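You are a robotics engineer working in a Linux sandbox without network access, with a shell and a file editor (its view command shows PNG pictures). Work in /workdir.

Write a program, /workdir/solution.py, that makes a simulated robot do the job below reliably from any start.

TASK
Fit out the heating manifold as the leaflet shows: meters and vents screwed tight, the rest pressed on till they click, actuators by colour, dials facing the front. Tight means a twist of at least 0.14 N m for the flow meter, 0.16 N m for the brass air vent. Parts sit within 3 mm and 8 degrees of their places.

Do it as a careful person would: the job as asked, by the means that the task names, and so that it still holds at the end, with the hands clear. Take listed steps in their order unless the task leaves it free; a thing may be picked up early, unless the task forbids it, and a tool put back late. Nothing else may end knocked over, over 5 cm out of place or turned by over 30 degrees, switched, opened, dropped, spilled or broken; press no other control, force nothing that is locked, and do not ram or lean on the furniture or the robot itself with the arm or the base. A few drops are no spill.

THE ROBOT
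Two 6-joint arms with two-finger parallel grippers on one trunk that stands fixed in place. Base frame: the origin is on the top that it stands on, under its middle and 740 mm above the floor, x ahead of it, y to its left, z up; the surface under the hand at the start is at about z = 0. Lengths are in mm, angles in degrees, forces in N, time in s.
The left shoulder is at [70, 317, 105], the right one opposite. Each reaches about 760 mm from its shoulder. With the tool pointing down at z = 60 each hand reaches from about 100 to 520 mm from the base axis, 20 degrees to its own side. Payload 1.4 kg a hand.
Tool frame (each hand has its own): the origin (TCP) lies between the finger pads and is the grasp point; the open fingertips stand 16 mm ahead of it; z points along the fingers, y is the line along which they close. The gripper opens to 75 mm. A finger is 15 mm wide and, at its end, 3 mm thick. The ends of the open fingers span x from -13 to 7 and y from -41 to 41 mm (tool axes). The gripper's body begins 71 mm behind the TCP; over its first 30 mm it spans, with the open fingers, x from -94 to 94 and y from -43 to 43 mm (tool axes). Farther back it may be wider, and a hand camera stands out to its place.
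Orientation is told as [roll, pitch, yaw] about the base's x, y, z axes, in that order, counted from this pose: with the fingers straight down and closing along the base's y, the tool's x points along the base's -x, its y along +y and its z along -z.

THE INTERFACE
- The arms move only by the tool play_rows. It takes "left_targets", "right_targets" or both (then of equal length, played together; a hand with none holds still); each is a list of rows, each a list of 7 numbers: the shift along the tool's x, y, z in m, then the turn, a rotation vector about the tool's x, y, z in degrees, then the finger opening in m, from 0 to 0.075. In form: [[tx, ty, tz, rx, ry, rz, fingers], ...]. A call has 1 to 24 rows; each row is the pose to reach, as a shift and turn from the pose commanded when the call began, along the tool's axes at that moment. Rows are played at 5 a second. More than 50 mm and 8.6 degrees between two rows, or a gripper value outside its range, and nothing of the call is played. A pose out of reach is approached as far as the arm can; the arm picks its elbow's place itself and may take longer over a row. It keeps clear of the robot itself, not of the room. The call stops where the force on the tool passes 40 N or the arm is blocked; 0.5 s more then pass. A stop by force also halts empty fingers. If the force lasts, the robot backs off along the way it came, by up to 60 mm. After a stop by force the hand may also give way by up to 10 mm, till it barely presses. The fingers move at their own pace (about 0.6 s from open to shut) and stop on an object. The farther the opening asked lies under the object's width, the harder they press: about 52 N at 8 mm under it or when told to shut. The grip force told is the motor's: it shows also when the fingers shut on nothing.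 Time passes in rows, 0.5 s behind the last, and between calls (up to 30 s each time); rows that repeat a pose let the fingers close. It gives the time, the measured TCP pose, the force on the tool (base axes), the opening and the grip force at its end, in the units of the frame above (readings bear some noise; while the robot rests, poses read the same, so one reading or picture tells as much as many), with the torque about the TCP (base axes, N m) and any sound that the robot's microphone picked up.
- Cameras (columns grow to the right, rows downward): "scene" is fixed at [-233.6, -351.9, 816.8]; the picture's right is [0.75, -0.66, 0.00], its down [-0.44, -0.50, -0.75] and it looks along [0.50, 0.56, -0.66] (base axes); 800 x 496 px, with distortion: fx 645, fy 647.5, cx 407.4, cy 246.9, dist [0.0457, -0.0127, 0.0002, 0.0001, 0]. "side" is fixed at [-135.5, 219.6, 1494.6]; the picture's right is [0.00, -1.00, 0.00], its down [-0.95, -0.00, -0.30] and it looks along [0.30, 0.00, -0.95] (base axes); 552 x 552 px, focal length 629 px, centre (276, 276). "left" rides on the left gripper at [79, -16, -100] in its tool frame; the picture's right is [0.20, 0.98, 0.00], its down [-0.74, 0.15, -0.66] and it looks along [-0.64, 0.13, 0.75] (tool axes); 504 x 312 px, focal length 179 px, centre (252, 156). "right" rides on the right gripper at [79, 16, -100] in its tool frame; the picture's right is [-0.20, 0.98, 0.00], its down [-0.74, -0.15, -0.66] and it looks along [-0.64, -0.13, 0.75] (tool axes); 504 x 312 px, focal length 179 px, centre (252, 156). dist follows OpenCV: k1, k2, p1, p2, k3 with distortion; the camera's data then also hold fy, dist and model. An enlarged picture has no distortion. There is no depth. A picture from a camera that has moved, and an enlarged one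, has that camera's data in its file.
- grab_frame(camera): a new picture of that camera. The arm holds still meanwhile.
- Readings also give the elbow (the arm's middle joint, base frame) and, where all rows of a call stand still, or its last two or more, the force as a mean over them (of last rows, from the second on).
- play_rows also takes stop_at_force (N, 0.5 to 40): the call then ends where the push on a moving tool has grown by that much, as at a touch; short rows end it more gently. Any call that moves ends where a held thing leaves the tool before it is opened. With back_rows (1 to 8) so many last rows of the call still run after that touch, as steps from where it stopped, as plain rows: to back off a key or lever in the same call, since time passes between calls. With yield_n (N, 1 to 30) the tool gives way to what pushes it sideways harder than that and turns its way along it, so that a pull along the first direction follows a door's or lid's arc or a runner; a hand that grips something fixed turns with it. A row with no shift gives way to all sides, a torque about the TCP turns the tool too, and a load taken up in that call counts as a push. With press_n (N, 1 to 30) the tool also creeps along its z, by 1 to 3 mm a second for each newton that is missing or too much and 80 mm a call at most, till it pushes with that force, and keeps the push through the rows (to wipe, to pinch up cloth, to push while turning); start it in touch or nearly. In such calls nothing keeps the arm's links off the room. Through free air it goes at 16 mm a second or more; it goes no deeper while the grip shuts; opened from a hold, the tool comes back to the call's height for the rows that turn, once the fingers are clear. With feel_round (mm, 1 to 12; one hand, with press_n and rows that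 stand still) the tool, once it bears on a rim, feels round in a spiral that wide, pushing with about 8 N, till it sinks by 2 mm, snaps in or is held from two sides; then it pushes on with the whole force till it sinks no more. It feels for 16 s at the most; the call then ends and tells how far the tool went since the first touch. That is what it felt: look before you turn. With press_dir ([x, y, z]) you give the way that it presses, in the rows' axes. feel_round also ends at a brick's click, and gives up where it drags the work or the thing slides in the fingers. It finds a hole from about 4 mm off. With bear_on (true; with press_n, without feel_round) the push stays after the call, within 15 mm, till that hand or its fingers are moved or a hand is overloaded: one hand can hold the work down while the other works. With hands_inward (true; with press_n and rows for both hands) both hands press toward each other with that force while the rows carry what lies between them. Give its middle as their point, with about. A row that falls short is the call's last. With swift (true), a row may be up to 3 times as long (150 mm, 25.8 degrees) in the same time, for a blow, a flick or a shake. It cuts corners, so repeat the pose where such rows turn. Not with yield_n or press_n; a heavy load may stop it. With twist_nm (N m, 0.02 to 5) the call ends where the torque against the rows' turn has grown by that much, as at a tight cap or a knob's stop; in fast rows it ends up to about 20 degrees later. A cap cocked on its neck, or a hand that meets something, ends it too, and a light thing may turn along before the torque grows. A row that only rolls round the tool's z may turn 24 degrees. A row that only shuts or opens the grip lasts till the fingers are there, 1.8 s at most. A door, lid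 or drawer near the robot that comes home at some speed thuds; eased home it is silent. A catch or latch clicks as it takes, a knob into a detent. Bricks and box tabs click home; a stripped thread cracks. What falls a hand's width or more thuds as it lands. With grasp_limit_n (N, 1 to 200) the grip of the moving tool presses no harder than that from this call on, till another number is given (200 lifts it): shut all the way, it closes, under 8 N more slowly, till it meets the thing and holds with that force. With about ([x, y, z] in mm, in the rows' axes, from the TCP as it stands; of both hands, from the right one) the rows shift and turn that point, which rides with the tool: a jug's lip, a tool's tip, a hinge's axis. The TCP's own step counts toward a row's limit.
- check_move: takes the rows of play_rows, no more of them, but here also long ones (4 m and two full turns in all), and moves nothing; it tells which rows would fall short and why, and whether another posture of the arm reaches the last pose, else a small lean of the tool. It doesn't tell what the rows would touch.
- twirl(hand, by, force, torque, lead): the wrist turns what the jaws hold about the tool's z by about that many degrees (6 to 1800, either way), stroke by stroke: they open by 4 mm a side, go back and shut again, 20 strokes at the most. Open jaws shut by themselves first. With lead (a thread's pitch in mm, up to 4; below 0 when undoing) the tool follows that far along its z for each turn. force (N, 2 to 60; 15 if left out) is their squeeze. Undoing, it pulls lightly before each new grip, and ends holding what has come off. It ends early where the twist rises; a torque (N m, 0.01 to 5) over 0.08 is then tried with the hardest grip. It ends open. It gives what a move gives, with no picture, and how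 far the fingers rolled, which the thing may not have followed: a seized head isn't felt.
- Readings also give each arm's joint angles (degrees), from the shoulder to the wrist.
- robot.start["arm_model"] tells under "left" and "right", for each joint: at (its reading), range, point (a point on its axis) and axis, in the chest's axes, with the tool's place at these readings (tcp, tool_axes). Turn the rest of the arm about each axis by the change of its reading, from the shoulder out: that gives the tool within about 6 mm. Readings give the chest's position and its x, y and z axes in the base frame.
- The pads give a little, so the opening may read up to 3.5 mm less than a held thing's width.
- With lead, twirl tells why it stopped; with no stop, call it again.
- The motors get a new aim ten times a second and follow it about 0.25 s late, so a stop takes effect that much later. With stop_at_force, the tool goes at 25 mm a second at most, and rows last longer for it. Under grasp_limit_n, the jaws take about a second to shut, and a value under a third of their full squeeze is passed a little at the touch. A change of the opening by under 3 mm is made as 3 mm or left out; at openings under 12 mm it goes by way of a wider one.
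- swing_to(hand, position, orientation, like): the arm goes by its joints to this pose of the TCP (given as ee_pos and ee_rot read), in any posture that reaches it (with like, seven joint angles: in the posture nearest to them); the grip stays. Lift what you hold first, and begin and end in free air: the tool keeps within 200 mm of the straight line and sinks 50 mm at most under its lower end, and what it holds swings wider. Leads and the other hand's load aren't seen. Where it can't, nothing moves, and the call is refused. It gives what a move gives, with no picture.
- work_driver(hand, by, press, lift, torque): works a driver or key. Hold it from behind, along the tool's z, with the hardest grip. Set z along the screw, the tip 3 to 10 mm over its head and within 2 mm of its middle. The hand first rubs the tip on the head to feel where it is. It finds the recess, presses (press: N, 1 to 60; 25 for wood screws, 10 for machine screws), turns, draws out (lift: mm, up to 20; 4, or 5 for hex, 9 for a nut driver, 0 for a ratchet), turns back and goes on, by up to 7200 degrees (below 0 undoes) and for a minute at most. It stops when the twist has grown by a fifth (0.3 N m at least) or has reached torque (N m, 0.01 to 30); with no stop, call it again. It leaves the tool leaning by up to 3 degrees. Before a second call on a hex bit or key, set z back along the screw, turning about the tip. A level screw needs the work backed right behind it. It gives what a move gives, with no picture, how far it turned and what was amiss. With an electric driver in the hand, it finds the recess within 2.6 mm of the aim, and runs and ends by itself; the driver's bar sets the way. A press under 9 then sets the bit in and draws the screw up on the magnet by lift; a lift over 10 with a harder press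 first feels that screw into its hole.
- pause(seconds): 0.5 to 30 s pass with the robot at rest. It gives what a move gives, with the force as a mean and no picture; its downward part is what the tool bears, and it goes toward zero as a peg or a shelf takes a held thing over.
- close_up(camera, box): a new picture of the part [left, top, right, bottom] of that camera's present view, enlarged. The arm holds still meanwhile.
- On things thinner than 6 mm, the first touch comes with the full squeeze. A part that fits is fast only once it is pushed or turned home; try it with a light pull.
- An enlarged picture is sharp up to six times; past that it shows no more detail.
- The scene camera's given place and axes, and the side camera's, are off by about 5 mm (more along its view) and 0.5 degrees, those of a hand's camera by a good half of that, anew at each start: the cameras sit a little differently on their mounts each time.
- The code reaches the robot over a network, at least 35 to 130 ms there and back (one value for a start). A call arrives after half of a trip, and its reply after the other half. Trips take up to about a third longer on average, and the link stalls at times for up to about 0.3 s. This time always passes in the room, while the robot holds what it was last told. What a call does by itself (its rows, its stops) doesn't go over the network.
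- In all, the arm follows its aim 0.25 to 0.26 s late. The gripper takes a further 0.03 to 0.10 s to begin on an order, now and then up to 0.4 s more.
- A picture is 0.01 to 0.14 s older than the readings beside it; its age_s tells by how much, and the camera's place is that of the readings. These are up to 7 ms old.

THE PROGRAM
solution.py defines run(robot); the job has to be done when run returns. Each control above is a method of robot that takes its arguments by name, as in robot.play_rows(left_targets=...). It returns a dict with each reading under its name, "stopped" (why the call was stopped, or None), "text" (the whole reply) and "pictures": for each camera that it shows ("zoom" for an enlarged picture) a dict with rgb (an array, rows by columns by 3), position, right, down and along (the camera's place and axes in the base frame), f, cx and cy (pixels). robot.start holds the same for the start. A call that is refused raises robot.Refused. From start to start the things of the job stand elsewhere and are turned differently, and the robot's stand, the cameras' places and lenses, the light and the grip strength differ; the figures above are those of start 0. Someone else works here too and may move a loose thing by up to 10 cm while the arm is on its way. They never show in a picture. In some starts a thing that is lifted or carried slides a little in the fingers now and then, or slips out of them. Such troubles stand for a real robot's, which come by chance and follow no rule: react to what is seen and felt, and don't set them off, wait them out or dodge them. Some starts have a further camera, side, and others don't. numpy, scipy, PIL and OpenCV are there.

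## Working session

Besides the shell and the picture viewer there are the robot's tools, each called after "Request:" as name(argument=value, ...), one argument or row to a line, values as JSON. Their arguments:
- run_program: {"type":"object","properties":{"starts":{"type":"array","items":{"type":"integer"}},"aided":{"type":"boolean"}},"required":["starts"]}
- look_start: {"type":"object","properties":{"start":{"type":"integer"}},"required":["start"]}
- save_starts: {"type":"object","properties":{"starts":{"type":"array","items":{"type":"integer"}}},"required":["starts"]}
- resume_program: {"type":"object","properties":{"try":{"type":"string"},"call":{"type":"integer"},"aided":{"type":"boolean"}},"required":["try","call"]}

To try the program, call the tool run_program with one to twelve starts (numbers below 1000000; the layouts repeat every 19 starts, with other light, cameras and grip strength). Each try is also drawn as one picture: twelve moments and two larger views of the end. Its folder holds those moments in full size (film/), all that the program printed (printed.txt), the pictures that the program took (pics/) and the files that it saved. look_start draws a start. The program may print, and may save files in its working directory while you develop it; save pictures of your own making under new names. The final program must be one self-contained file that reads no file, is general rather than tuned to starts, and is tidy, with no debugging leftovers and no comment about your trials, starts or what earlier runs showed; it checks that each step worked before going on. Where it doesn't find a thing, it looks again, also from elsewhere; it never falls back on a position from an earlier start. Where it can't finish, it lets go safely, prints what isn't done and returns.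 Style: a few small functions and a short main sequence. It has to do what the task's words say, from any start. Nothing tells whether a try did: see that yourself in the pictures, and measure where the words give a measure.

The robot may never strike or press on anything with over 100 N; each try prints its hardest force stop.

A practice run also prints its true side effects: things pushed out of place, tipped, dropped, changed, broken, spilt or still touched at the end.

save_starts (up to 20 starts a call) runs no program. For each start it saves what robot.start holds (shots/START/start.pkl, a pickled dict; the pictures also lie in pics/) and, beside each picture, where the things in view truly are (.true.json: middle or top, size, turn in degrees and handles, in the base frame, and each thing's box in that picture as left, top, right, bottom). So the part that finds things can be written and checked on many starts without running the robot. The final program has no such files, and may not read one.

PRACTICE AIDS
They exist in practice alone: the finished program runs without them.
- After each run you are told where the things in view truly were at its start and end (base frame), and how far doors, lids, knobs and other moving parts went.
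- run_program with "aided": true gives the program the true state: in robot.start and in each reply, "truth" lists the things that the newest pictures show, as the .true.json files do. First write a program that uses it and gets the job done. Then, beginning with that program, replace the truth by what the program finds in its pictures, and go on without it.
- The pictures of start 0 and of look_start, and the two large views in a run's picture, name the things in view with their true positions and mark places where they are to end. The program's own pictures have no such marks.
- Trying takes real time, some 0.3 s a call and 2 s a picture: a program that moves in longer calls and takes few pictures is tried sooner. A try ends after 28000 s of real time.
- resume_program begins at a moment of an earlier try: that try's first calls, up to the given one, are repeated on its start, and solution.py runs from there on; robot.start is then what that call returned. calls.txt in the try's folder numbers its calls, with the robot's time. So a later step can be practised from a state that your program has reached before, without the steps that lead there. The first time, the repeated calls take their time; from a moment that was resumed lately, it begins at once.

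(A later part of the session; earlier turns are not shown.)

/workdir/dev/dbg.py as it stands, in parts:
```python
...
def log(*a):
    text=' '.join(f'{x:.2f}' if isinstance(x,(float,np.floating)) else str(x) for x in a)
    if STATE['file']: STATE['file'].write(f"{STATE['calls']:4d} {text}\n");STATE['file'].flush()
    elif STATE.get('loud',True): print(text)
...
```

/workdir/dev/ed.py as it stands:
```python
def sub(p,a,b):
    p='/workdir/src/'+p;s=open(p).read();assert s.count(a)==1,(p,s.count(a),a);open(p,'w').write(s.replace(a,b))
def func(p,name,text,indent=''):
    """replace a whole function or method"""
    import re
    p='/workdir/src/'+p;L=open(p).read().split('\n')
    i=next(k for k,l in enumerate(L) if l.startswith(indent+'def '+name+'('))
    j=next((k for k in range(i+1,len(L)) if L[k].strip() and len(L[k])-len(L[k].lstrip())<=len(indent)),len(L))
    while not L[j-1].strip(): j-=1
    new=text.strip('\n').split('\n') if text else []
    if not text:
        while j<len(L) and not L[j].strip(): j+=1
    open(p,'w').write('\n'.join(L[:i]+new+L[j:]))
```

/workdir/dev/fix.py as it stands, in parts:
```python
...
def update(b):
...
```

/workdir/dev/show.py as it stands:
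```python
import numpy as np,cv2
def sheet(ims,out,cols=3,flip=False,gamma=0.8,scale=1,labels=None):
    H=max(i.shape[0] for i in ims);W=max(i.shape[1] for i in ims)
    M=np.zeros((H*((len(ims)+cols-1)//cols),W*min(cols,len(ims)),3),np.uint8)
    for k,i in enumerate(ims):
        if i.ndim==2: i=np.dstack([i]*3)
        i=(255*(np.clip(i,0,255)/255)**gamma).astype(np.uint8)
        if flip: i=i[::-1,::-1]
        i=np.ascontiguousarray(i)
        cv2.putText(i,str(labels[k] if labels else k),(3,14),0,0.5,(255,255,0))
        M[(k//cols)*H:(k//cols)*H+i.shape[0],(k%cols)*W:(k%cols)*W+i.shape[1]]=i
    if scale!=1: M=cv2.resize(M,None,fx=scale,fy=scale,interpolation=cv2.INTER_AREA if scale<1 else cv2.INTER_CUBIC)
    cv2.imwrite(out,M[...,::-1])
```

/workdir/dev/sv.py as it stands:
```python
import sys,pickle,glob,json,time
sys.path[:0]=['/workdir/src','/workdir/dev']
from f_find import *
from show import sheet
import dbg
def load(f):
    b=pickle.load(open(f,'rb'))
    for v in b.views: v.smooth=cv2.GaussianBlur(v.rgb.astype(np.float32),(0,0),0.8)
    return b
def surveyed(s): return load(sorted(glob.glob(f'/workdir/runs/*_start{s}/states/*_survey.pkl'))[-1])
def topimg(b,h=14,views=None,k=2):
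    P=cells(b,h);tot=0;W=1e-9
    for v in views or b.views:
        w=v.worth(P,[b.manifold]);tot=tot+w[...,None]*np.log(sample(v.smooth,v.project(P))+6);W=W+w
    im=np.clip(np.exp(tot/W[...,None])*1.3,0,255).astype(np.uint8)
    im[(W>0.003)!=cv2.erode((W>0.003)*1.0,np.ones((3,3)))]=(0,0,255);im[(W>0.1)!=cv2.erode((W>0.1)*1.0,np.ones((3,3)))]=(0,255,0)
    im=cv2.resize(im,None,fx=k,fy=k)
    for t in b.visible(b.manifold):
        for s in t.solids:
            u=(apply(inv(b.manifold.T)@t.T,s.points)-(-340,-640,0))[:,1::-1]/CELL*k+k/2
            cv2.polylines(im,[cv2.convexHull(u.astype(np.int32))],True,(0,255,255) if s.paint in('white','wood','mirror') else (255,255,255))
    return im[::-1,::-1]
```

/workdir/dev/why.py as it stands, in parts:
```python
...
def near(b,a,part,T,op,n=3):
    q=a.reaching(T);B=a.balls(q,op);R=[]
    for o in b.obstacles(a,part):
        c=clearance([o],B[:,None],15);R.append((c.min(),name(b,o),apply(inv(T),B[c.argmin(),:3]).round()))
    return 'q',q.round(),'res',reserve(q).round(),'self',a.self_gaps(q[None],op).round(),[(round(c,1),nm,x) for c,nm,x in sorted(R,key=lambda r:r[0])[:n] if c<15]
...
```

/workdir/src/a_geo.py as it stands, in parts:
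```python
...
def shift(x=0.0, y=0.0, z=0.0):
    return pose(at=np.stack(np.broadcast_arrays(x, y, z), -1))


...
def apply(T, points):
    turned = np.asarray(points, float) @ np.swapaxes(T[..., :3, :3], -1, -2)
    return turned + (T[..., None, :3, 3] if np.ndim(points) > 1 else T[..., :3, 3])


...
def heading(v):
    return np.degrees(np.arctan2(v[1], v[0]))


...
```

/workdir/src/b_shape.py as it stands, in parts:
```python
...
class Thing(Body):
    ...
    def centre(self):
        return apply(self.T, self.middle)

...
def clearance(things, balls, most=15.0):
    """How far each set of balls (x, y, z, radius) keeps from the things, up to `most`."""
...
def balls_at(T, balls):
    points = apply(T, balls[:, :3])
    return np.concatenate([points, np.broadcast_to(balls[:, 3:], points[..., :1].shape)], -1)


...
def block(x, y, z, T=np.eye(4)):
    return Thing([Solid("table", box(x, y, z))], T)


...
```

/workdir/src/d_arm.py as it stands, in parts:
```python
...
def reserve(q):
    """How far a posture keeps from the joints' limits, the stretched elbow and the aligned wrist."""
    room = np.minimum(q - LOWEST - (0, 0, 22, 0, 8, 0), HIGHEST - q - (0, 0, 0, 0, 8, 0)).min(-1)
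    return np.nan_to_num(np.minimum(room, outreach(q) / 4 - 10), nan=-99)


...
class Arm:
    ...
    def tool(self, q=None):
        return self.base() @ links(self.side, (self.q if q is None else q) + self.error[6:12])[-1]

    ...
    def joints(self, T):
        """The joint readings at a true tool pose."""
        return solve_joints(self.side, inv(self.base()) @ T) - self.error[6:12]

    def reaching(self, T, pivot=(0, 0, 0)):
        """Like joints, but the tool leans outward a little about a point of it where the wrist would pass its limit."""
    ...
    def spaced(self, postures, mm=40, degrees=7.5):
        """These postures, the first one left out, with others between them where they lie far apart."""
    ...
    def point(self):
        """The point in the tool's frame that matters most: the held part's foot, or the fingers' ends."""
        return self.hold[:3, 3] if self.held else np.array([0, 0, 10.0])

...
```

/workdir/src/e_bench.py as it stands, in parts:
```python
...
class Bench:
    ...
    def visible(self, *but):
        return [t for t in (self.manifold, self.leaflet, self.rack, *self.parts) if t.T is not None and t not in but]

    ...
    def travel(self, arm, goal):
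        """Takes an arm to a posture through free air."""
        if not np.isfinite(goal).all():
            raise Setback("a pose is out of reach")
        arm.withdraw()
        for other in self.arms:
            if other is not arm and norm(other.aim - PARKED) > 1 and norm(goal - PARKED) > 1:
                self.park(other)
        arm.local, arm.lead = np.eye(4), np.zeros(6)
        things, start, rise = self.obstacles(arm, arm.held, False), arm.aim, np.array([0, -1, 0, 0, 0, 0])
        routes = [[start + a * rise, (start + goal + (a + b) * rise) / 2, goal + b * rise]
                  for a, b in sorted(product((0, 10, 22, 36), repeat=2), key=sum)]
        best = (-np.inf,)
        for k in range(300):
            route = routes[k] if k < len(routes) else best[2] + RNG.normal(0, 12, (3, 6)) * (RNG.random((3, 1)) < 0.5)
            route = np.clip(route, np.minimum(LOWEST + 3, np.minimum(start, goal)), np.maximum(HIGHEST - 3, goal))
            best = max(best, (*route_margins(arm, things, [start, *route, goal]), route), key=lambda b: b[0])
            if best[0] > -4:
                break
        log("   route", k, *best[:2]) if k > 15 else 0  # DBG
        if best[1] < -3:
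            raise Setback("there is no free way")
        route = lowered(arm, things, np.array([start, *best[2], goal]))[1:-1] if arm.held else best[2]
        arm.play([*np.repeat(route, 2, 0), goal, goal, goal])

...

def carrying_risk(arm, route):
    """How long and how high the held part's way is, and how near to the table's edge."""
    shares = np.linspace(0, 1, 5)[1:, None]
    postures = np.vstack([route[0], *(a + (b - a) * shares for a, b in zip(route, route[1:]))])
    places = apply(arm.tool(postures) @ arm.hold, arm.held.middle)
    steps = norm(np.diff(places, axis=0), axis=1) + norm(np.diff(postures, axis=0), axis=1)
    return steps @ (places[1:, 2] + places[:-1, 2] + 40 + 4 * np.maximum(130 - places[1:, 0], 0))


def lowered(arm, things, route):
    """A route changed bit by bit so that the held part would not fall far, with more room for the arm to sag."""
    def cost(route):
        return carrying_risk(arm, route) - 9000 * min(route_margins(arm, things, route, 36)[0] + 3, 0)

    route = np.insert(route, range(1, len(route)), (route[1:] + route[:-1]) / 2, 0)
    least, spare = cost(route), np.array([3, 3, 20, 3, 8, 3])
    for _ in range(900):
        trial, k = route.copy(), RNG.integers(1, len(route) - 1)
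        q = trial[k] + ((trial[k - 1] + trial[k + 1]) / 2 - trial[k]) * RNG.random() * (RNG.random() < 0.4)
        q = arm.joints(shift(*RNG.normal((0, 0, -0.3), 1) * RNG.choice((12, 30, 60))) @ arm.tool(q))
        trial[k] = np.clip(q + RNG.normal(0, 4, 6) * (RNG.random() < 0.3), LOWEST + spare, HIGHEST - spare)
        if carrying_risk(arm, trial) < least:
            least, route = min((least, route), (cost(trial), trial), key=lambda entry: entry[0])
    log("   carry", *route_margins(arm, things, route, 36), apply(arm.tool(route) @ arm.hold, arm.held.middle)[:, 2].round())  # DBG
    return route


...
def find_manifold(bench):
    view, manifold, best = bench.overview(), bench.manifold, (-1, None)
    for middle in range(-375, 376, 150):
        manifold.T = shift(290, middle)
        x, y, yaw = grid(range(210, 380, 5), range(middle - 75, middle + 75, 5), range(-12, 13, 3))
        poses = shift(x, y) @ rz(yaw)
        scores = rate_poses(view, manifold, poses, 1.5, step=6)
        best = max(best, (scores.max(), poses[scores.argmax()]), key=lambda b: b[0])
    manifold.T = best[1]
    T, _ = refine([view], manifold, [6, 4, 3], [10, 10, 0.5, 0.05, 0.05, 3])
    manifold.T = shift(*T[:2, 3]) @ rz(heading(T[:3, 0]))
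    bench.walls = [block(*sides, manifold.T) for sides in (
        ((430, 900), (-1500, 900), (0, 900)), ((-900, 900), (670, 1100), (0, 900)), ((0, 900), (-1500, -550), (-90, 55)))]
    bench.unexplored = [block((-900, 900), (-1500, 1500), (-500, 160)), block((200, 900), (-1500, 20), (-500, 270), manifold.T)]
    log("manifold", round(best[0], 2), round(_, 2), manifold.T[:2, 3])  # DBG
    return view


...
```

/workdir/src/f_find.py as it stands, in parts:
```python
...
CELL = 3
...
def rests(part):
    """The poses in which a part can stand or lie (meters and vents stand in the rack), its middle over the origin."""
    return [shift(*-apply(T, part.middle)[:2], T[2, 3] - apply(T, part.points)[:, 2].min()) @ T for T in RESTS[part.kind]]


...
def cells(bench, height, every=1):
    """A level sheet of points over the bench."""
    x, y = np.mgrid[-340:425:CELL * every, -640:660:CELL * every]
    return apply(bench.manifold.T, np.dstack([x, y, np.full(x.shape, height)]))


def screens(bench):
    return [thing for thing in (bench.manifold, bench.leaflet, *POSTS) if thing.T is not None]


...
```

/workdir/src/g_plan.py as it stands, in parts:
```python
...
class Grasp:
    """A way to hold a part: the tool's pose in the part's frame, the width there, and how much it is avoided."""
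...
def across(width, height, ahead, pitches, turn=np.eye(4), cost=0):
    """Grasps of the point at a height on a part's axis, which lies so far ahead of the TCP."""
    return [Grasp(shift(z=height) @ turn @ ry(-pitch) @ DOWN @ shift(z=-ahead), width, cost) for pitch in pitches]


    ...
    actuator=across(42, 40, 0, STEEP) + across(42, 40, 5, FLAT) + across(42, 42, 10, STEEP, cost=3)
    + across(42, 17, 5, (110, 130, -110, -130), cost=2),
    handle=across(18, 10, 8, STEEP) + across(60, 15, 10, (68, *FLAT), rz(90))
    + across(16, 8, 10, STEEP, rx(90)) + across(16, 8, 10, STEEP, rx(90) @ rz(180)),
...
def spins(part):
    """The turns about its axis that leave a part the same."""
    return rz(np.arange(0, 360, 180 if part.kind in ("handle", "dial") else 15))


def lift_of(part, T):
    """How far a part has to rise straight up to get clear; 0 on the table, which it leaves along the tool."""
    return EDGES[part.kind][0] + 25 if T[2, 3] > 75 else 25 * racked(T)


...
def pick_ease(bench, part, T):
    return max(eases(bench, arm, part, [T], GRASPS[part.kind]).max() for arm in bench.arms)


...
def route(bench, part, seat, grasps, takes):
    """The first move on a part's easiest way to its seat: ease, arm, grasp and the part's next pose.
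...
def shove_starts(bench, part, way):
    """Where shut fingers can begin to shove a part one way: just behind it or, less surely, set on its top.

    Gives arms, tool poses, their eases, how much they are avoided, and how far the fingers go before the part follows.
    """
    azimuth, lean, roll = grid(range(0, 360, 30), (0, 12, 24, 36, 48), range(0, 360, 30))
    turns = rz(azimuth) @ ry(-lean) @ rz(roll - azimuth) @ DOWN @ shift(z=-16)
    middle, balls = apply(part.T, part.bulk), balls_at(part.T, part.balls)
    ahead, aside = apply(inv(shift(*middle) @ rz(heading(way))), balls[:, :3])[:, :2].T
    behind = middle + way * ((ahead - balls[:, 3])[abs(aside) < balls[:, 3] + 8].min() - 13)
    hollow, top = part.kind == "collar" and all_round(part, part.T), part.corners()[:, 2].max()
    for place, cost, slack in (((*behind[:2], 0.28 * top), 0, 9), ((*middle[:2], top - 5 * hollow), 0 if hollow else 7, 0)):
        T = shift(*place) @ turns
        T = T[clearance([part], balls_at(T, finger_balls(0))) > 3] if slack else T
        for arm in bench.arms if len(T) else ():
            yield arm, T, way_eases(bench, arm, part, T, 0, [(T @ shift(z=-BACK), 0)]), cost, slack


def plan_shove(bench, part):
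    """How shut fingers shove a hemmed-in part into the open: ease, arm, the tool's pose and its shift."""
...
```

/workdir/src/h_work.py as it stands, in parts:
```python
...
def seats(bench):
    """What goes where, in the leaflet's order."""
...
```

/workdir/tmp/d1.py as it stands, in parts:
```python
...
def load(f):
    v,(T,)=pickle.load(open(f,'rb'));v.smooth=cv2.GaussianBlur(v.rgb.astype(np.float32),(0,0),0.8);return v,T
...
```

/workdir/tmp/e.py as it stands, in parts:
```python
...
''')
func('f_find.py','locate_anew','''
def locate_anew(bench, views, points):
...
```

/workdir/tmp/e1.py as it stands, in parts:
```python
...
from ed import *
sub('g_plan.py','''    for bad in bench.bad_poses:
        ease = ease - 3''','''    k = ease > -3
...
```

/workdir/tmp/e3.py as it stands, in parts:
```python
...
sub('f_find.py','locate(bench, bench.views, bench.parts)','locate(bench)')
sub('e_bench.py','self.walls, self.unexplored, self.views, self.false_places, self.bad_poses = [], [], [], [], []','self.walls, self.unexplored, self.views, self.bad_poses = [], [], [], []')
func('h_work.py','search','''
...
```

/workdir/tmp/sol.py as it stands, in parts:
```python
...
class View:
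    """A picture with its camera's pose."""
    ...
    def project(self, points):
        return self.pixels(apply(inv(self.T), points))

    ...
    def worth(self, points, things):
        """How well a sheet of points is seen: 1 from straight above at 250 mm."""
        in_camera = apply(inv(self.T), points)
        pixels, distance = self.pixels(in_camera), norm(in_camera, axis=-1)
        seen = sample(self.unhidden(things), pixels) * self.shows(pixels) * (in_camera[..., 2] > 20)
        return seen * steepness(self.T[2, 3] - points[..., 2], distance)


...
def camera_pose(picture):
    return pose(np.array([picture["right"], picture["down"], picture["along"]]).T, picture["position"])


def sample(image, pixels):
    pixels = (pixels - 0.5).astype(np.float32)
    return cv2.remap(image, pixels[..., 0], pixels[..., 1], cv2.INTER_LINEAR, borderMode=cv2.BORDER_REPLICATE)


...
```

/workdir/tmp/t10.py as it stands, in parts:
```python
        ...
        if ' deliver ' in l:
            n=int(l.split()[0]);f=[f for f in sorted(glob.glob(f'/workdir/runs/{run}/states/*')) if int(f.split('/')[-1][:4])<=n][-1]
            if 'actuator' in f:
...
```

View /workdir/runs/063_start8/film.png

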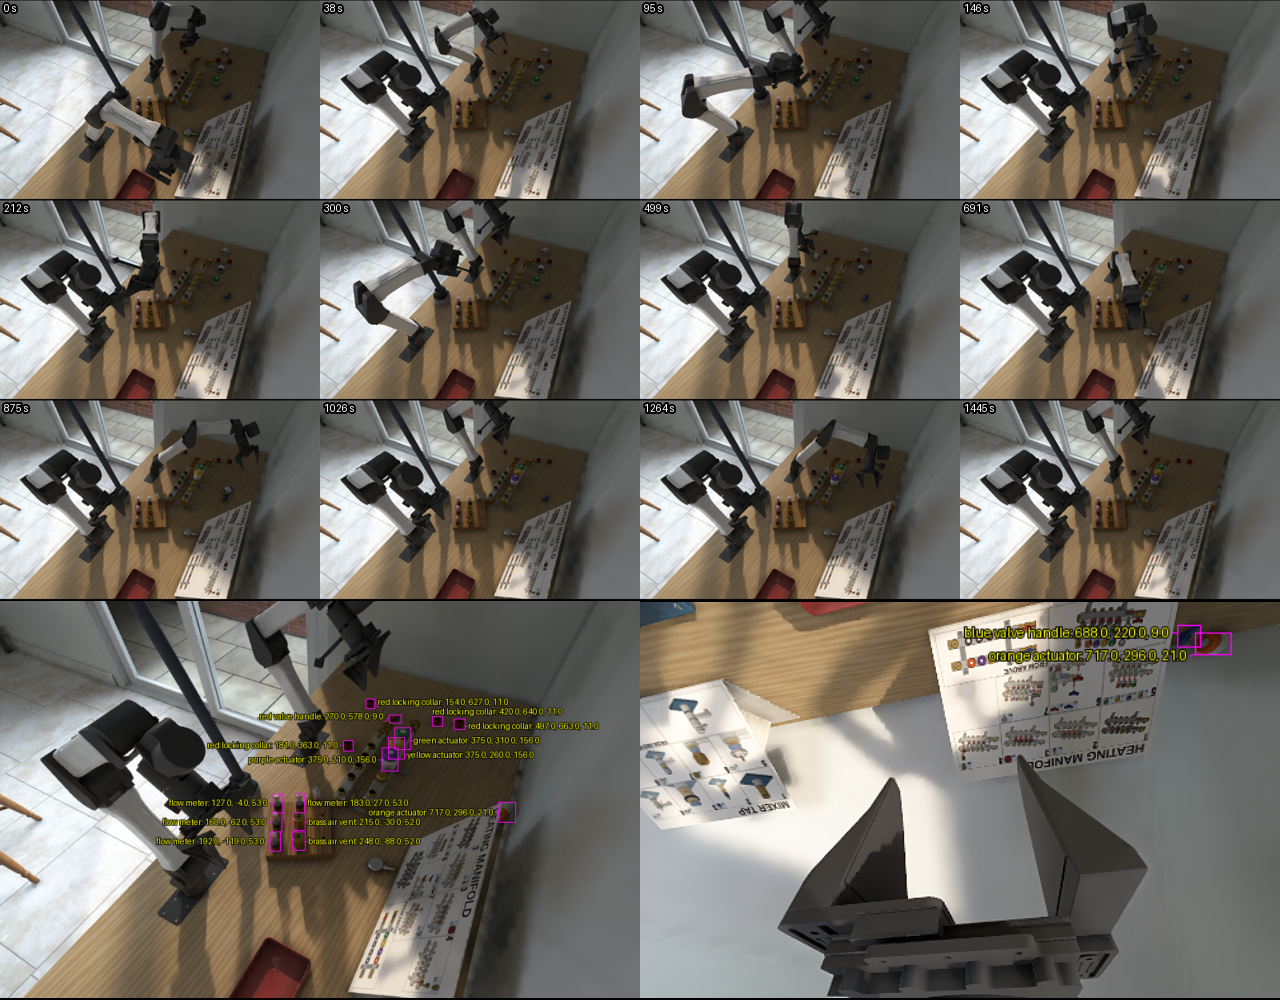

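```bash
cd /workdir; cat > tmp/w1.py <<'E'
import sys;sys.path[:0]=['/workdir/src','/workdir/dev']
from h_work import *
from show import sheet
import pickle
ims=[];labs=[]
for s in map(int,sys.argv[1:]):
    st=pickle.load(open(f'/workdir/shots/{s}/start.pkl','rb'));b=pickle.load(open(f'/workdir/tmp/L{s}.pkl','rb'))
    p=st['pictures']['scene'];v=View(p,camera_pose(p));im=np.ascontiguousarray((255*(v.rgb/255.)**0.6).astype(np.uint8))
    M=b.manifold.T
    for x,c in((430,(255,0,0)),(455,(0,255,0)),(480,(0,0,255))):
        for y in range(-900,700,30):
            u=v.project(apply(M,np.array([x,y,0.])));cv2.circle(im,tuple(int(k) for k in u),1,c,-1)
    for y,c in((670,(255,0,0)),(700,(0,255,0))):
        for x in range(-350,450,30):
            u=v.project(apply(M,np.array([x,y,0.])));cv2.circle(im,tuple(int(k) for k in u),1,c,-1)
    ims.append(im);labs.append(f'{s} {M[:2,3].round()} {heading(M[:3,0]):.1f}')
sheet(ims,'/workdir/tmp/s.png',2,labels=labs,scale=1)
E
python tmp/w1.py 8 11 2 13 3 6; python - <<'E'
import cv2
print(cv2.imread('/workdir/tmp/s.png').shape)
E
```

```text
(1488, 1600, 3)
```

View /workdir/tmp/s.png

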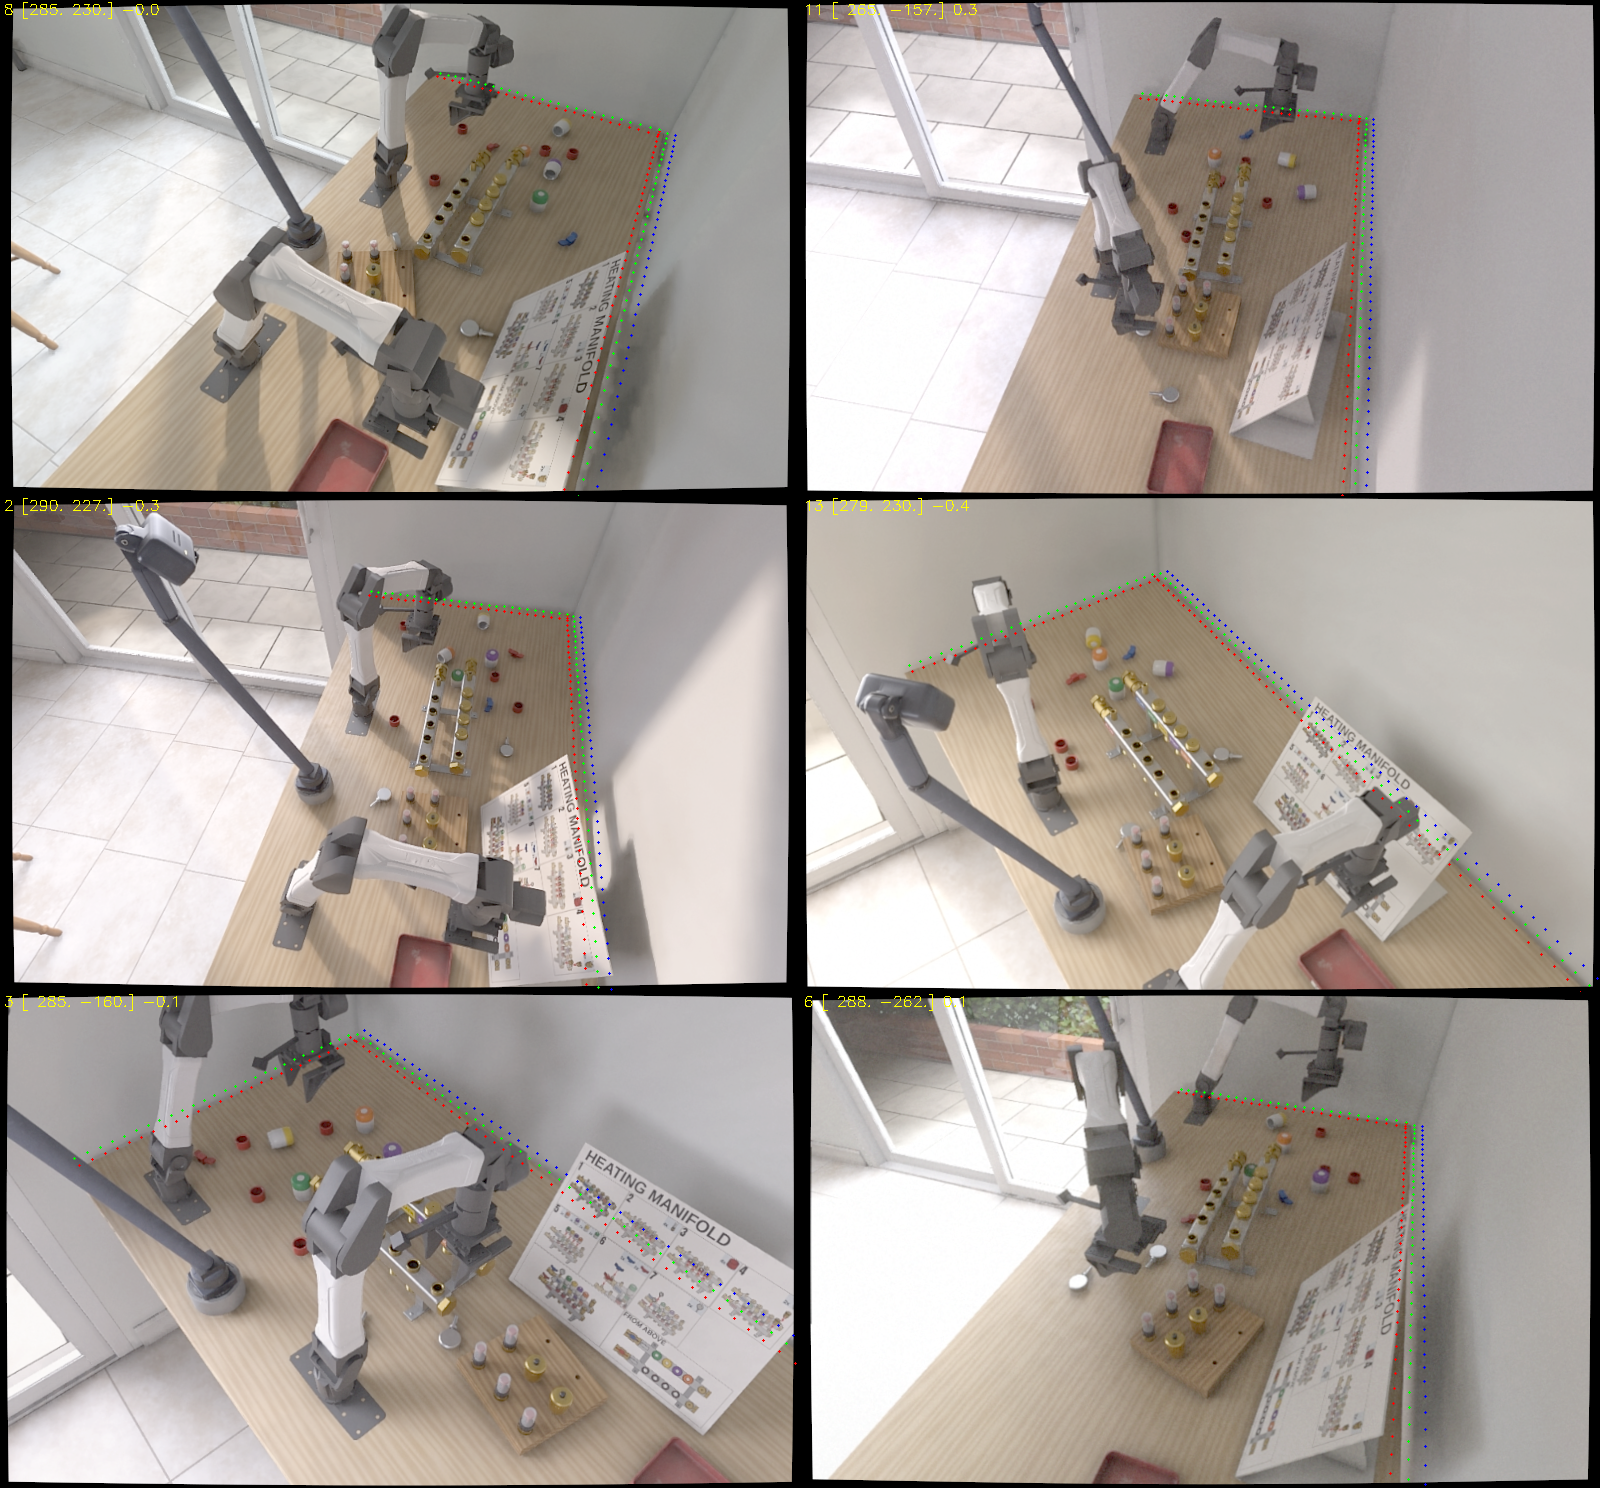

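```bash
cd /workdir; cat > tmp/w2.py <<'E'
import sys;sys.path[:0]=['/workdir/src','/workdir/dev']
from sv import *
ims=[];labs=[]
for s in map(int,sys.argv[1:]):
    b=surveyed(s)
    out=[]
    for x,y in (np.mgrid[400:520:1.,-50:690:2.],[a.T for a in np.mgrid[-310:430:2.,640:760:1.]]):
        P=apply(b.manifold.T,np.dstack([x,y,0*x]));tot=0;W=1e-9
        for v in b.views:
            w=v.worth(P,screens(b))**2;tot=tot+w[...,None]*np.log(sample(v.smooth,v.project(P))+6);W=W+w
        im=np.clip(np.exp(tot/W[...,None])*1.3,0,255).astype(np.uint8);im[::20,::6]=(255,0,0);out.append(im)
    ims.append(np.hstack(out));labs.append(str(s))
sheet(ims,'/workdir/tmp/s.png',2,labels=labs,scale=1)
E
python tmp/w2.py 8 11 2 13 5 17 96 101 105 110 111 113
```

```text
(no output)
```

View /workdir/tmp/s.png

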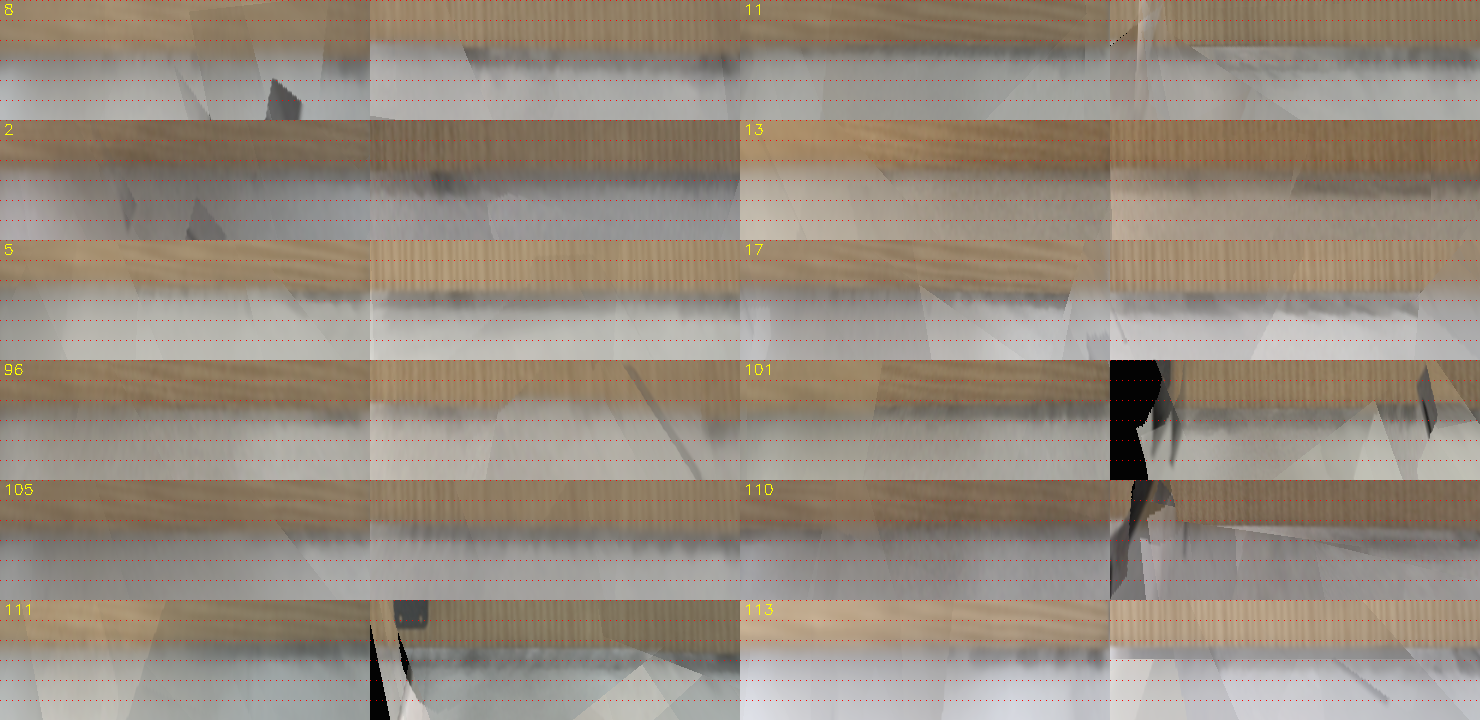

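```bash
cd /workdir; cp -r src old/src_ctx_1110; cat dev/fix.py; cat tmp/t8.py; python - <<'E'
import sys;sys.path.insert(0,'dev')
from ed import *
sub('e_bench.py','((430, 900), (-1500, 900), (0, 900)), ((-900, 900), (670, 1100), (0, 900))','((456, 900), (-1500, 900), (0, 900)), ((-900, 900), (696, 1100), (0, 900))')
sub('f_find.py','np.mgrid[-340:425:CELL * every, -640:660:CELL * every]','np.mgrid[-340:455:CELL * every, -640:695:CELL * every]')
sub('g_plan.py','''    + across(42, 17, 5, (110, 130, -110, -130), cost=2),''','''    + across(42, 17, 5, (110, 130, -110, -130), cost=2)
    + [grasp for side, ahead in product((90, -90), (2, 11)) for grasp in across(52, 26, ahead, (0,), rx(side), cost=2 + ahead / 5)],''')
E
cat > tmp/m1.py <<'E'
"""map of recoverability of a lying actuator"""
import sys;sys.path[:0]=['/workdir/src','/workdir/dev']
from h_work import *
import pickle,fix,time
def bench(s):
    b=fix.update(pickle.load(open(f'/workdir/tmp/L{s}.pkl','rb')))
    b.walls=[block(*sides,b.manifold.T) for sides in (((456,900),(-1500,900),(0,900)),((-900,900),(696,1100),(0,900)),((0,900),(-1500,-550),(-90,55)))]
    S=seats(b)
    for p in b.parts: p.T=None;p.seated=p.fitted=False
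    for name,T in S[:11]:
        p=next(p for p in b.parts if p.name==name and p.T is None);p.T=T;p.seated=p.fitted=True
    p=next(p for p in b.parts if p.name==S[11][0]);b.bad_poses=[]
    return b,p,S[11][1]
if __name__=='__main__':
  for s in map(int,sys.argv[1:]):
    b,p,seat=bench(s);print(s,b.manifold.T[:2,3].round())
    for x,yaws in((436,(90,)),(425,(0,50,180)),(390,(0,90))):
      for yaw in yaws:
        row=[]
        for y in range(-50,690,70):
            p.T=b.manifold.T@shift(x,y)@rz(yaw)@rests(p)[1]
            e=pick_ease(b,p,p.T);row.append(f'{e:4.0f}' if e>-9 else '   .')
        print(x,f'{yaw:4}',''.join(row))
E
python tmp/m1.py 8 11 6
```

```text
"""brings an old pickled state up to date"""
from h_work import *
def update(b):
    b.__dict__.setdefault('bad_poses',[]);b.__dict__.setdefault('sounds',[])
    for p in b.parts:
        n=Part(p.kind,p.colour);p.solids,p.points,p.balls,p.lifted_solids,p.bulk=n.solids,n.points,n.balls,n.lifted_solids,n.bulk
    for a in b.arms:
        for k in ('taken_at','grasp'): a.__dict__.setdefault(k,None)
        a.__dict__.pop('clicked',None);a.sounds=b.sounds
    return b
"""routes from random free places: t8.py name-index rest layouts..."""
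import sys;sys.path[:0]=['/workdir/src','/workdir/dev']
from h_work import *
import pickle,fix,time
k,r=int(sys.argv[1]),int(sys.argv[2]);rng=np.random.default_rng(1)
for L in map(int,sys.argv[3:]):
    b=fix.update(pickle.load(open(f'tmp/L{L}.pkl','rb')));S=seats(b)
    for name,seat in S[:k]:
        p=next(p for p in b.parts if p.name==name and not p.fitted);p.T=seat;p.fitted=p.seated=True
    name,seat=S[k];p=next(p for p in b.parts if p.name==name and not p.fitted);out='';c=p.centre() if p.T is not None else seat[:3,3]
    for n in range(6):
        while True:
            x,y=c[:2]+rng.normal(0,140,2);T=shift(x,y)@rz(rng.uniform(0,360))@rests(p)[r]
            if x>40 and clearance([*b.visible(p),*b.walls,*STAND],balls_at(T,p.balls)[None])[0]>2: break
        p.T=T;e,a,g,_=plan_pick(b,p,seat);out+=f' | {x:4.0f},{y:4.0f} {max(e,-9):3.0f} g{GRASPS[p.kind].index(g):<2d}'
        if e<0: out+=f' pk{max(pick_ease(b,p,T),-9):.0f} sh{max(plan_shove(b,p)[0],-20):.0f}'
    print(f'{L:2d}',out,flush=True)
8 [285. 230.]
436   90    .   .   .   .   .   .   .   .   .   .   .
425    0   -3  -3  -3  -3  -3   .   .   .   .   .   .
425   50    0   0   0   0   0  -1   .   .   .   .   .
425  180    4   4   4   4   2   1   .   .   .   .   .
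390    0    9  10  10  10   8   6  -1   .   .   .   .
390   90    8   8   8   8   8   2   .   .   .   .   .
11 [ 265. -157.]
436   90    .   .   .   .   .   .   .   .   .   .   .
425    0   -3  -3  -3   .  -3  -3  -3  -3  -3  -3  -3
425   50    .   0  -0   .   .   0   0   0   0   0   .
425  180    4   4   1   1   1   4   4   4   4   4   4
390    0   10   9   6  -0   6   9  10  11  11  10   4
390   90    8   8   6   1   5   8   8   8   8   8   0
6 [ 288. -262.]
436   90    .   .   .   .   .   .   .   .   .   .   .
425    0   -3  -3  -3  -3   .   .   .  -3  -3   .  -3
425   50    .   0   0  -0   .   .   .   0   0   0   .
425  180    4   4   4   2   1   1   1   1   4   1   1
390    0   11  10  10   8   3  -0   6   9   9  10   4
390   90    8   8   8   8   2   1   6   8   8   8  -0
```

```bash
cd /workdir; cat > tmp/m2.py <<'E'
import sys;sys.path[:0]=['/workdir/src','/workdir/dev','/workdir/tmp']
from m1 import *
from why import near,best
b,p,seat=bench(8)
p.T=b.manifold.T@shift(436,90)@rz(90)@rests(p)[1]
a=b.arms[0]
for g in GRASPS['actuator'][-4:]:
    for k,S in enumerate(spins(p)):
        T=p.T@S@g.tool
        if -0.95<T[2,2]<-0.4 and T[0,2]>0 and np.isfinite(a.joints(T)).all() and reserve(a.joints(T))>-20:
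            print(k,T[:3,2].round(2),T[:3,0].round(2),*near(b,a,p,T,66))
t=time.time();print(plan_shove(b,p)[0],time.time()-t)
E
python tmp/m2.py
```

```text
14 [ 0.9 -0.  -0.5] [-0.5  0.  -0.9] q [-3. 53. 70. -3. 88. -1.] res 46.0 self [25.] [(np.float64(-12.1), 'table', array([ 100.,  -13., -111.])), (np.float64(5.9), 'wall/arm', array([ -4., -34.,  14.]))]
15 [ 0.7 -0.  -0.7] [-0.7  0.  -0.7] q [-2. 69. 29. 36. 89. -2.] res 5.0 self [25.] [(np.float64(-16.5), 'wall/arm', array([-79., -47., -44.])), (np.float64(11.8), 'table', array([  5., -35.,  14.])), (np.float64(14.4), 'green actuator', array([  48.,   -8., -352.]))]
14 [ 0.9 -0.  -0.5] [-0.5  0.  -0.9] q [-3. 51. 73. -4. 88. -1.] res 49.0 self [25.] [(np.float64(-7.6), 'table', array([ 100.,  -13., -111.])), (np.float64(13.7), 'wall/arm', array([ -4., -34.,  14.]))]
15 [ 0.7 -0.  -0.7] [-0.7  0.  -0.7] q [-2. 65. 35. 34. 89. -2.] res 11.0 self [25.] [(np.float64(-10.1), 'wall/arm', array([-79., -47., -44.]))]
1.8400692009074326 4.3127593994140625
```

```bash
cd /workdir; python - <<'E'
import sys;sys.path.insert(0,'dev')
from ed import *
sub('g_plan.py','across(52, 26, ahead, (0,), rx(side)','across(52, 26, ahead, (0, 7), rx(side)')
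sub('g_plan.py','(0, 12, 24, 36, 48)','range(0, 73, 12)')
E
cat > tmp/m3.py <<'E'
import sys;sys.path[:0]=['/workdir/src','/workdir/dev','/workdir/tmp']
from m1 import *
def row(b,p,x,ys,yaw,rest=1):
    out=[]
    for y in ys:
        p.T=b.manifold.T@shift(x,y)@rz(yaw)@rests(p)[rest]
        if clearance([*b.visible(p),*STAND],balls_at(p.T,p.balls)[None])[0]<-1: out.append('');continue
        e=pick_ease(b,p,p.T)
        if e>1: out.append(f'p{e:.0f}');continue
        s,a,T,mv=plan_shove(b,p)
        out.append((f'p{e:.0f} ' if e>-3 else '')+(f"{'T' if apply(T,(0,0,16))[2]>p.centre()[2] else 's'}{s:.0f}@{heading(mv[:3,3]):.0f}" if s>-20 else '.'))
    print(f'{x:4}{yaw:4}',''.join(f'{o:>14}' for o in out),flush=True)
if __name__=='__main__':
  for s in map(int,sys.argv[1:]):
    b,p,seat=bench(s);print(s,b.manifold.T[:2,3].round())
    for x,yaw in((436,90),(425,0),(425,50),(400,90)): row(b,p,x,range(-50,690,100),yaw)
E
(python tmp/m3.py 8 > tmp/o1 &  python tmp/m3.py 11 > tmp/o2; wait); cat tmp/o1 tmp/o2
```

```text
8 [285. 230.]
 436  90     p-1 T2@180    p-1 s4@100   p-1 s4@-100   p-2 s4@-100       T1@-140      T-0@-140             .             .
 425   0    p-3 s5@-120      s10@-120  p-3 s10@-120       s9@-120       T3@-160      T-2@-140             .             .
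 425  50     p0 s5@-120    p0 s6@-120     p0 T4@180    p-0 T3@180        T3@180      T-2@-140             .             .
 400  90             p8            p8            p8            p8        s5@-80       T1@-140             .             .
11 [ 265. -157.]
 436  90     p-1 T2@180    p-2 T1@180       s1@-100        s4@100    p-1 s4@100   p-1 s4@-100   p-1 s3@-100       T1@-140
 425   0        s7@-120        s5@120       s8@-120        s9@120   p-3 s10@120   p-3 s10@120  p-3 s10@-120   p-3 T3@-140
 425  50         T3@160    p-0 T3@180       s4@-120       s5@-120    p0 s6@-120    p0 s6@-120     p0 T4@180       T3@-140
 400  90             p8            p8       s8@-120            p8            p8            p8            p8    p-0 s3@-40
```

```bash
cd /workdir; cat > tmp/m4.py <<'E'
import sys;sys.path[:0]=['/workdir/src','/workdir/dev','/workdir/tmp']
from m3 import *
s=int(sys.argv[1]);b,p,seat=bench(s);print(s,b.manifold.T[:2,3].round())
ys=(-150,-60,20,70,145,195,250);print(' '*8,''.join(f'{y:14}' for y in ys))
for x in (-70,-35,0,45,70,95,125,160):
    row(b,p,x,ys,90)
E
(python tmp/m4.py 8 > tmp/o1 &  python tmp/m4.py 11 > tmp/o2; wait); cat tmp/o1 tmp/o2
```

```text
8 [285. 230.]
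                   -150           -60            20            70           145           195           250
 -70  90                          p10            p9            p9           p10           p10           p11
 -35  90                           p2       T3@-140       T2@-120                  p-2 T4@160           p11
   0  90                                                                                   p5           p11
  45  90        T-2@-60             .             .             .                      T-5@80           p10
  70  90         T1@-60             .             .             .                  p1 s-5@-20           p10
  95  90     p-0 T1@-80             .             .             .                          p5            p9
 125  90     p-2 T3@-80     p-2 T-2@0    p0 T-2@-20       T-3@-20                          p5           p11
 160  90             p8            p8            p9            p9            p9            p8           p11
11 [ 265. -157.]
                   -150           -60            20            70           145           195           250
 -70  90             p8           p10           p10           p10           p10           p10           p10
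 -35  90                       T3@140     p0 T4@160            p5                          p8           p10
   0  90                                                                                   p4           p11
  45  90                            .             .             .                     T-2@100           p10
  70  90                            .             .             .                          p4           p10
  95  90                            .      T-14@-60      T-14@-60                          p4           p11
 125  90                    p1 T-2@40   p-0 T-1@-20       T-2@-40                          p5           p11
 160  90                           p9            p9            p8            p8            p8           p11
```

```bash
cd /workdir; cat tmp/t13.py; grep -n "def " src/a_geo.py; cat dev/dbg.py | head -90
```

```text
exec(open('/workdir/tmp/t10.py').read().split("if __name__")[0])
import time,io,contextlib
for run,n in [('057_start77',944),('057_start77',967),('057_start77',1028),('057_start77',1053),('057_start77',1113),('057_start77',1230),('058_start105',1041),('058_start110',957),('058_start110',1012),('058_start110',1221)]:
    t=time.time();o=io.StringIO()
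    with contextlib.redirect_stdout(o): prof(run,n)
    print(f'{time.time()-t:.0f}s',o.getvalue().strip().split('\n')[-1])
24:def pose(turn=np.eye(3), at=(0, 0, 0)):
30:def shift(x=0.0, y=0.0, z=0.0):
34:def rotation(axis, angle):
44:def from_twist(twist):
48:def to_twist(T):
52:def apply(T, points):
57:def unit(v):
61:def heading(v):
65:def angle_between(a, b):
69:def grid(*axes):
"""development logging; the final build has none of it"""
import sys,pickle,time,os
import numpy as np,cv2
np.set_printoptions(precision=1,suppress=True,linewidth=220)
STATE=dict(calls=0,t=0,file=None,n=0)
def log(*a):
    text=' '.join(f'{x:.2f}' if isinstance(x,(float,np.floating)) else str(x) for x in a)
    if STATE['file']: STATE['file'].write(f"{STATE['calls']:4d} {text}\n");STATE['file'].flush()
    elif STATE.get('loud',True): print(text)
def snap(name,view,things,others=()):
    if not STATE['file']: return
    from c_sight import outline,apply
    im=view.rgb.copy()
    for t in things:
        P,N,E=outline(t,view.T[:3,3],2,[o for o in [*things,*others,*view.gripper] if o is not t])
        for u in view.project(apply(t.T,P)):
            if abs(u).max()<2000: cv2.circle(im,tuple(((u-0.5)*16).astype(int).tolist()),12,(0,255,255),-1,cv2.LINE_AA,4)
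    os.makedirs('snaps',exist_ok=True);cv2.imwrite(f"snaps/{STATE['calls']:04d}_{name.replace(' ','_')}.jpg",im[::-1,::-1,::-1])
    if name.startswith('any'):
        import copy;v=copy.copy(view);v.smooth=None;v.toned={};pickle.dump((v,[t.T for t in things]),open(f"snaps/{STATE['calls']:04d}.pkl",'wb'))
def keep(name,bench,views=False):
    if not STATE['file']: return
    import copy
    b=copy.copy(bench);b.time=STATE['t'];b.robot=None;b.arms=[copy.copy(a) for a in bench.arms]
    for a in b.arms: a.robot=None;a.reply={k:v for k,v in a.reply.items() if k!='pictures'}
    b.views=[copy.copy(v) for v in bench.views] if views else []
    for v in b.views: v.smooth=None;v.toned={}
    os.makedirs('states',exist_ok=True);pickle.dump(b,open(f"states/{STATE['calls']:04d}_{name.replace(' ','_')}.pkl",'wb'))
class Spy:
    def __init__(s,r,calls=0):
        s.r=r;s.start=r.start;s.Refused=r.Refused;STATE['file']=open('log.txt','w');STATE['calls']=calls
    def __getattr__(s,n):
        f=getattr(s.r,n)
        def g(**k):
            key=next((x for x in k if x.endswith('_targets')),None);cut=None
            if STATE.get('armed') and STATE.get('carrying') and key and len(k[key])>=9:
                cut=int(STATE['rng'].integers(2,min(11,len(k[key])-3)));STATE['armed']-=1
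                k[key]=[list(row[:6])+[row[6] if i<cut else min(0.075,STATE['carrying']/1000+0.008)] for i,row in enumerate(k[key][:cut+2])]
            try:
                r=f(**k)
                if cut: r['stopped']=f'stopped in row {cut}: the held thing left the tool (injected)'
            except s.Refused as e:
                log('!! refused',n,str(e)[:200]);raise
            STATE['calls']+=1;STATE['t']=r.get('time',STATE['t'])
            said=[l for l in r['text'].split('\n') if 'heard' in l or 'stopped' in l or 'out of reach' in l]
            if said: log('  !',n,' | '.join(said)[:260])
            if r.get('truth'): STATE['truth']=r['truth']
            return r
        return g
def truth(arm,part,tag='',point=None):
    """aided runs: where the newest picture's things of this kind truly are"""
    import re
    if 'truth' not in STATE: return
    word={'dial':'gauge|dial|thermo'}.get(part.kind,part.kind)
    T=[t for t in STATE.get('truth',[]) if re.search(word,t['name'])]
    log('  TRUTH',tag,[{k:x for k,x in t.items() if k not in('box','name','handles')} for t in T] or [t['name'] for t in STATE.get('truth',[])],'mine',part.centre())
```

```bash
cd /workdir; cat tmp/t10.py | head -30; python - <<'E'
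import sys;sys.path.insert(0,'dev')
from ed import *
func('e_bench.py','carrying_risk','''
def carrying_risk(bench, arm, route):
    """How long and how high the held part's way is, and how near to the table's edge and to the gap between the bars."""
    shares = np.linspace(0, 1, 5)[1:, None]
    postures = np.vstack([route[0], *(a + (b - a) * shares for a, b in zip(route, route[1:]))])
    places = apply(arm.tool(postures) @ arm.hold, arm.held.middle)
    steps = norm(np.diff(places, axis=0), axis=1) + norm(np.diff(postures, axis=0), axis=1)
    middles = (places[1:] + places[:-1]) / 2
    x, y, z = apply(inv(bench.manifold.T), middles).T
    from_gap = np.hypot(x - 50, y - np.clip(y, -130, 170))
    return steps @ ((2 * z + 40) * (1 + GAP * np.exp(-from_gap / 80)) + 4 * np.maximum(130 - middles[:, 0], 0))
''')
sub('e_bench.py','def lowered(arm, things, route):','GAP = 3\ndef lowered(bench, arm, things, route):')
sub('e_bench.py','return carrying_risk(arm, route) - 9000','return carrying_risk(bench, arm, route) - 9000')
sub('e_bench.py','if carrying_risk(arm, trial) < least','if carrying_risk(bench, arm, trial) < least')
sub('e_bench.py','route = lowered(arm, things,','route = lowered(self, arm, things,')
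E
cat > tmp/r1.py <<'E'
import sys;sys.path[:0]=['/workdir/src','/workdir/dev']
from h_work import *
import pickle,glob,fix,e_bench,dbg,time,re
dbg.STATE['loud']=False
from show import sheet
ims=[]
cases=[('063_start11',133),('063_start11',723),('063_start11',933),('063_start11',985),('063_start8',502),('063_start8',546),('063_start2',129),('063_start2',164),('063_start2',386),('063_start2',509),('063_start5',131),('063_start13',138)]
for run,n in cases:
    f=[f for f in sorted(glob.glob(f'/workdir/runs/{run}/states/*')) if int(f.split('/')[-1][:4])<=n][-1]
    im=np.full((400,600,3),255,np.uint8);lab=''
    for gap,c in((0,(255,0,0)),(3,(0,0,255))):
        b=fix.update(pickle.load(open(f,'rb')));a=next((a for a in b.arms if a.held),None)
        if not a: break
        px=lambda P:(np.c_[300-(P[:,1]-b.manifold.T[1,3]-100)/2,400-P[:,0]/2]).astype(np.int32)
        for t in b.visible(a.held):
            for s in t.solids: cv2.polylines(im,[cv2.convexHull(px(apply(t.T,s.points)))],True,(150,150,150))
        seat=dict(seats(b))[a.held.name];e_bench.GAP=gap;a.way_out=None;got=[]
        for o in b.arms: o.play=lambda p,*k,**kk:got.append(np.array(p))
        takes=np.array([[20 if o is a else -99] for o in b.arms]);_,_,_,P=route(b,a.held,seat,[Grasp(inv(a.hold),a.grasp.width)],takes)
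        t=time.time();b.travel(a,a.reaching(shift(z=lift_of(a.held,P) or 30)@P@inv(a.hold),a.point()))
        Q=a.spaced([a.aim,*got[-1]]);X=apply(a.tool(Q)@a.hold,a.held.middle);U=px(X)
        cv2.polylines(im,[U],False,c)
        for k in range(0,len(U),3): cv2.putText(im,f'{X[k,2]:.0f}',tuple(U[k].tolist()),0,0.35,c)
        e_bench.GAP=3;lab+=f' {len(Q)}r {carrying_risk(b,a,np.r_[[a.aim],got[-1]])/1e3:.0f} {time.time()-t:.0f}s'
    cv2.putText(im,lab,(5,15),0,0.5,(0,0,0));ims.append(im)
sheet(ims,'/workdir/tmp/s.png',3,scale=0.9)
E
python tmp/r1.py
```

```text
import sys;sys.path[:0]=['/workdir/dev']
from why import *
import re
class Stop(Exception): pass
def prof(run,n):
    b=state(run,n);a=next((a for a in b.arms if a.held),None)
    if not a: return
    S=seats(b);seat=S[b.step][1];p=a.held
    takes=np.array([[20 if o is a else -99] for o in b.arms]);P=route(b,p,seat,[Grasp(inv(a.hold),a.grasp.width)],takes)[3]
    goal=a.reaching(shift(z=lift_of(p,P))@P@inv(a.hold),a.point()) if P[2,3]>75 else a.reaching(P@inv(a.hold)@shift(z=-BACK))
    def play(ps,**k):
        st=a.spaced([a.aim,*ps]);T=a.tool(st)@a.hold;z=apply(T,p.points)[...,2].min(1);c=apply(T,p.middle)
        print('   ',p.centre()[:2].round(),'->',P[:3,3].round(),'z',' '.join(f'{v:.0f}' for v in z),'| step',norm(np.diff(c,axis=0),axis=1).max().round())
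    a.play=play;a.way_out=None
    for o in b.arms:
        if o is not a: o.aim=PARKED.copy();o.q=PARKED.copy()
    b.travel(a,goal)
if __name__=='__main__':
  import io,contextlib
  for run in sys.argv[1:]:
    for l in open(f'runs/{run}/log.txt'):
        if ' deliver ' in l:
            n=int(l.split()[0]);f=[f for f in sorted(glob.glob(f'/workdir/runs/{run}/states/*')) if int(f.split('/')[-1][:4])<=n][-1]
            if 'actuator' in f:
                o=io.StringIO()
                with contextlib.redirect_stdout(o): prof(run,n)
                print(n,o.getvalue().strip().split('\n')[-1])
```

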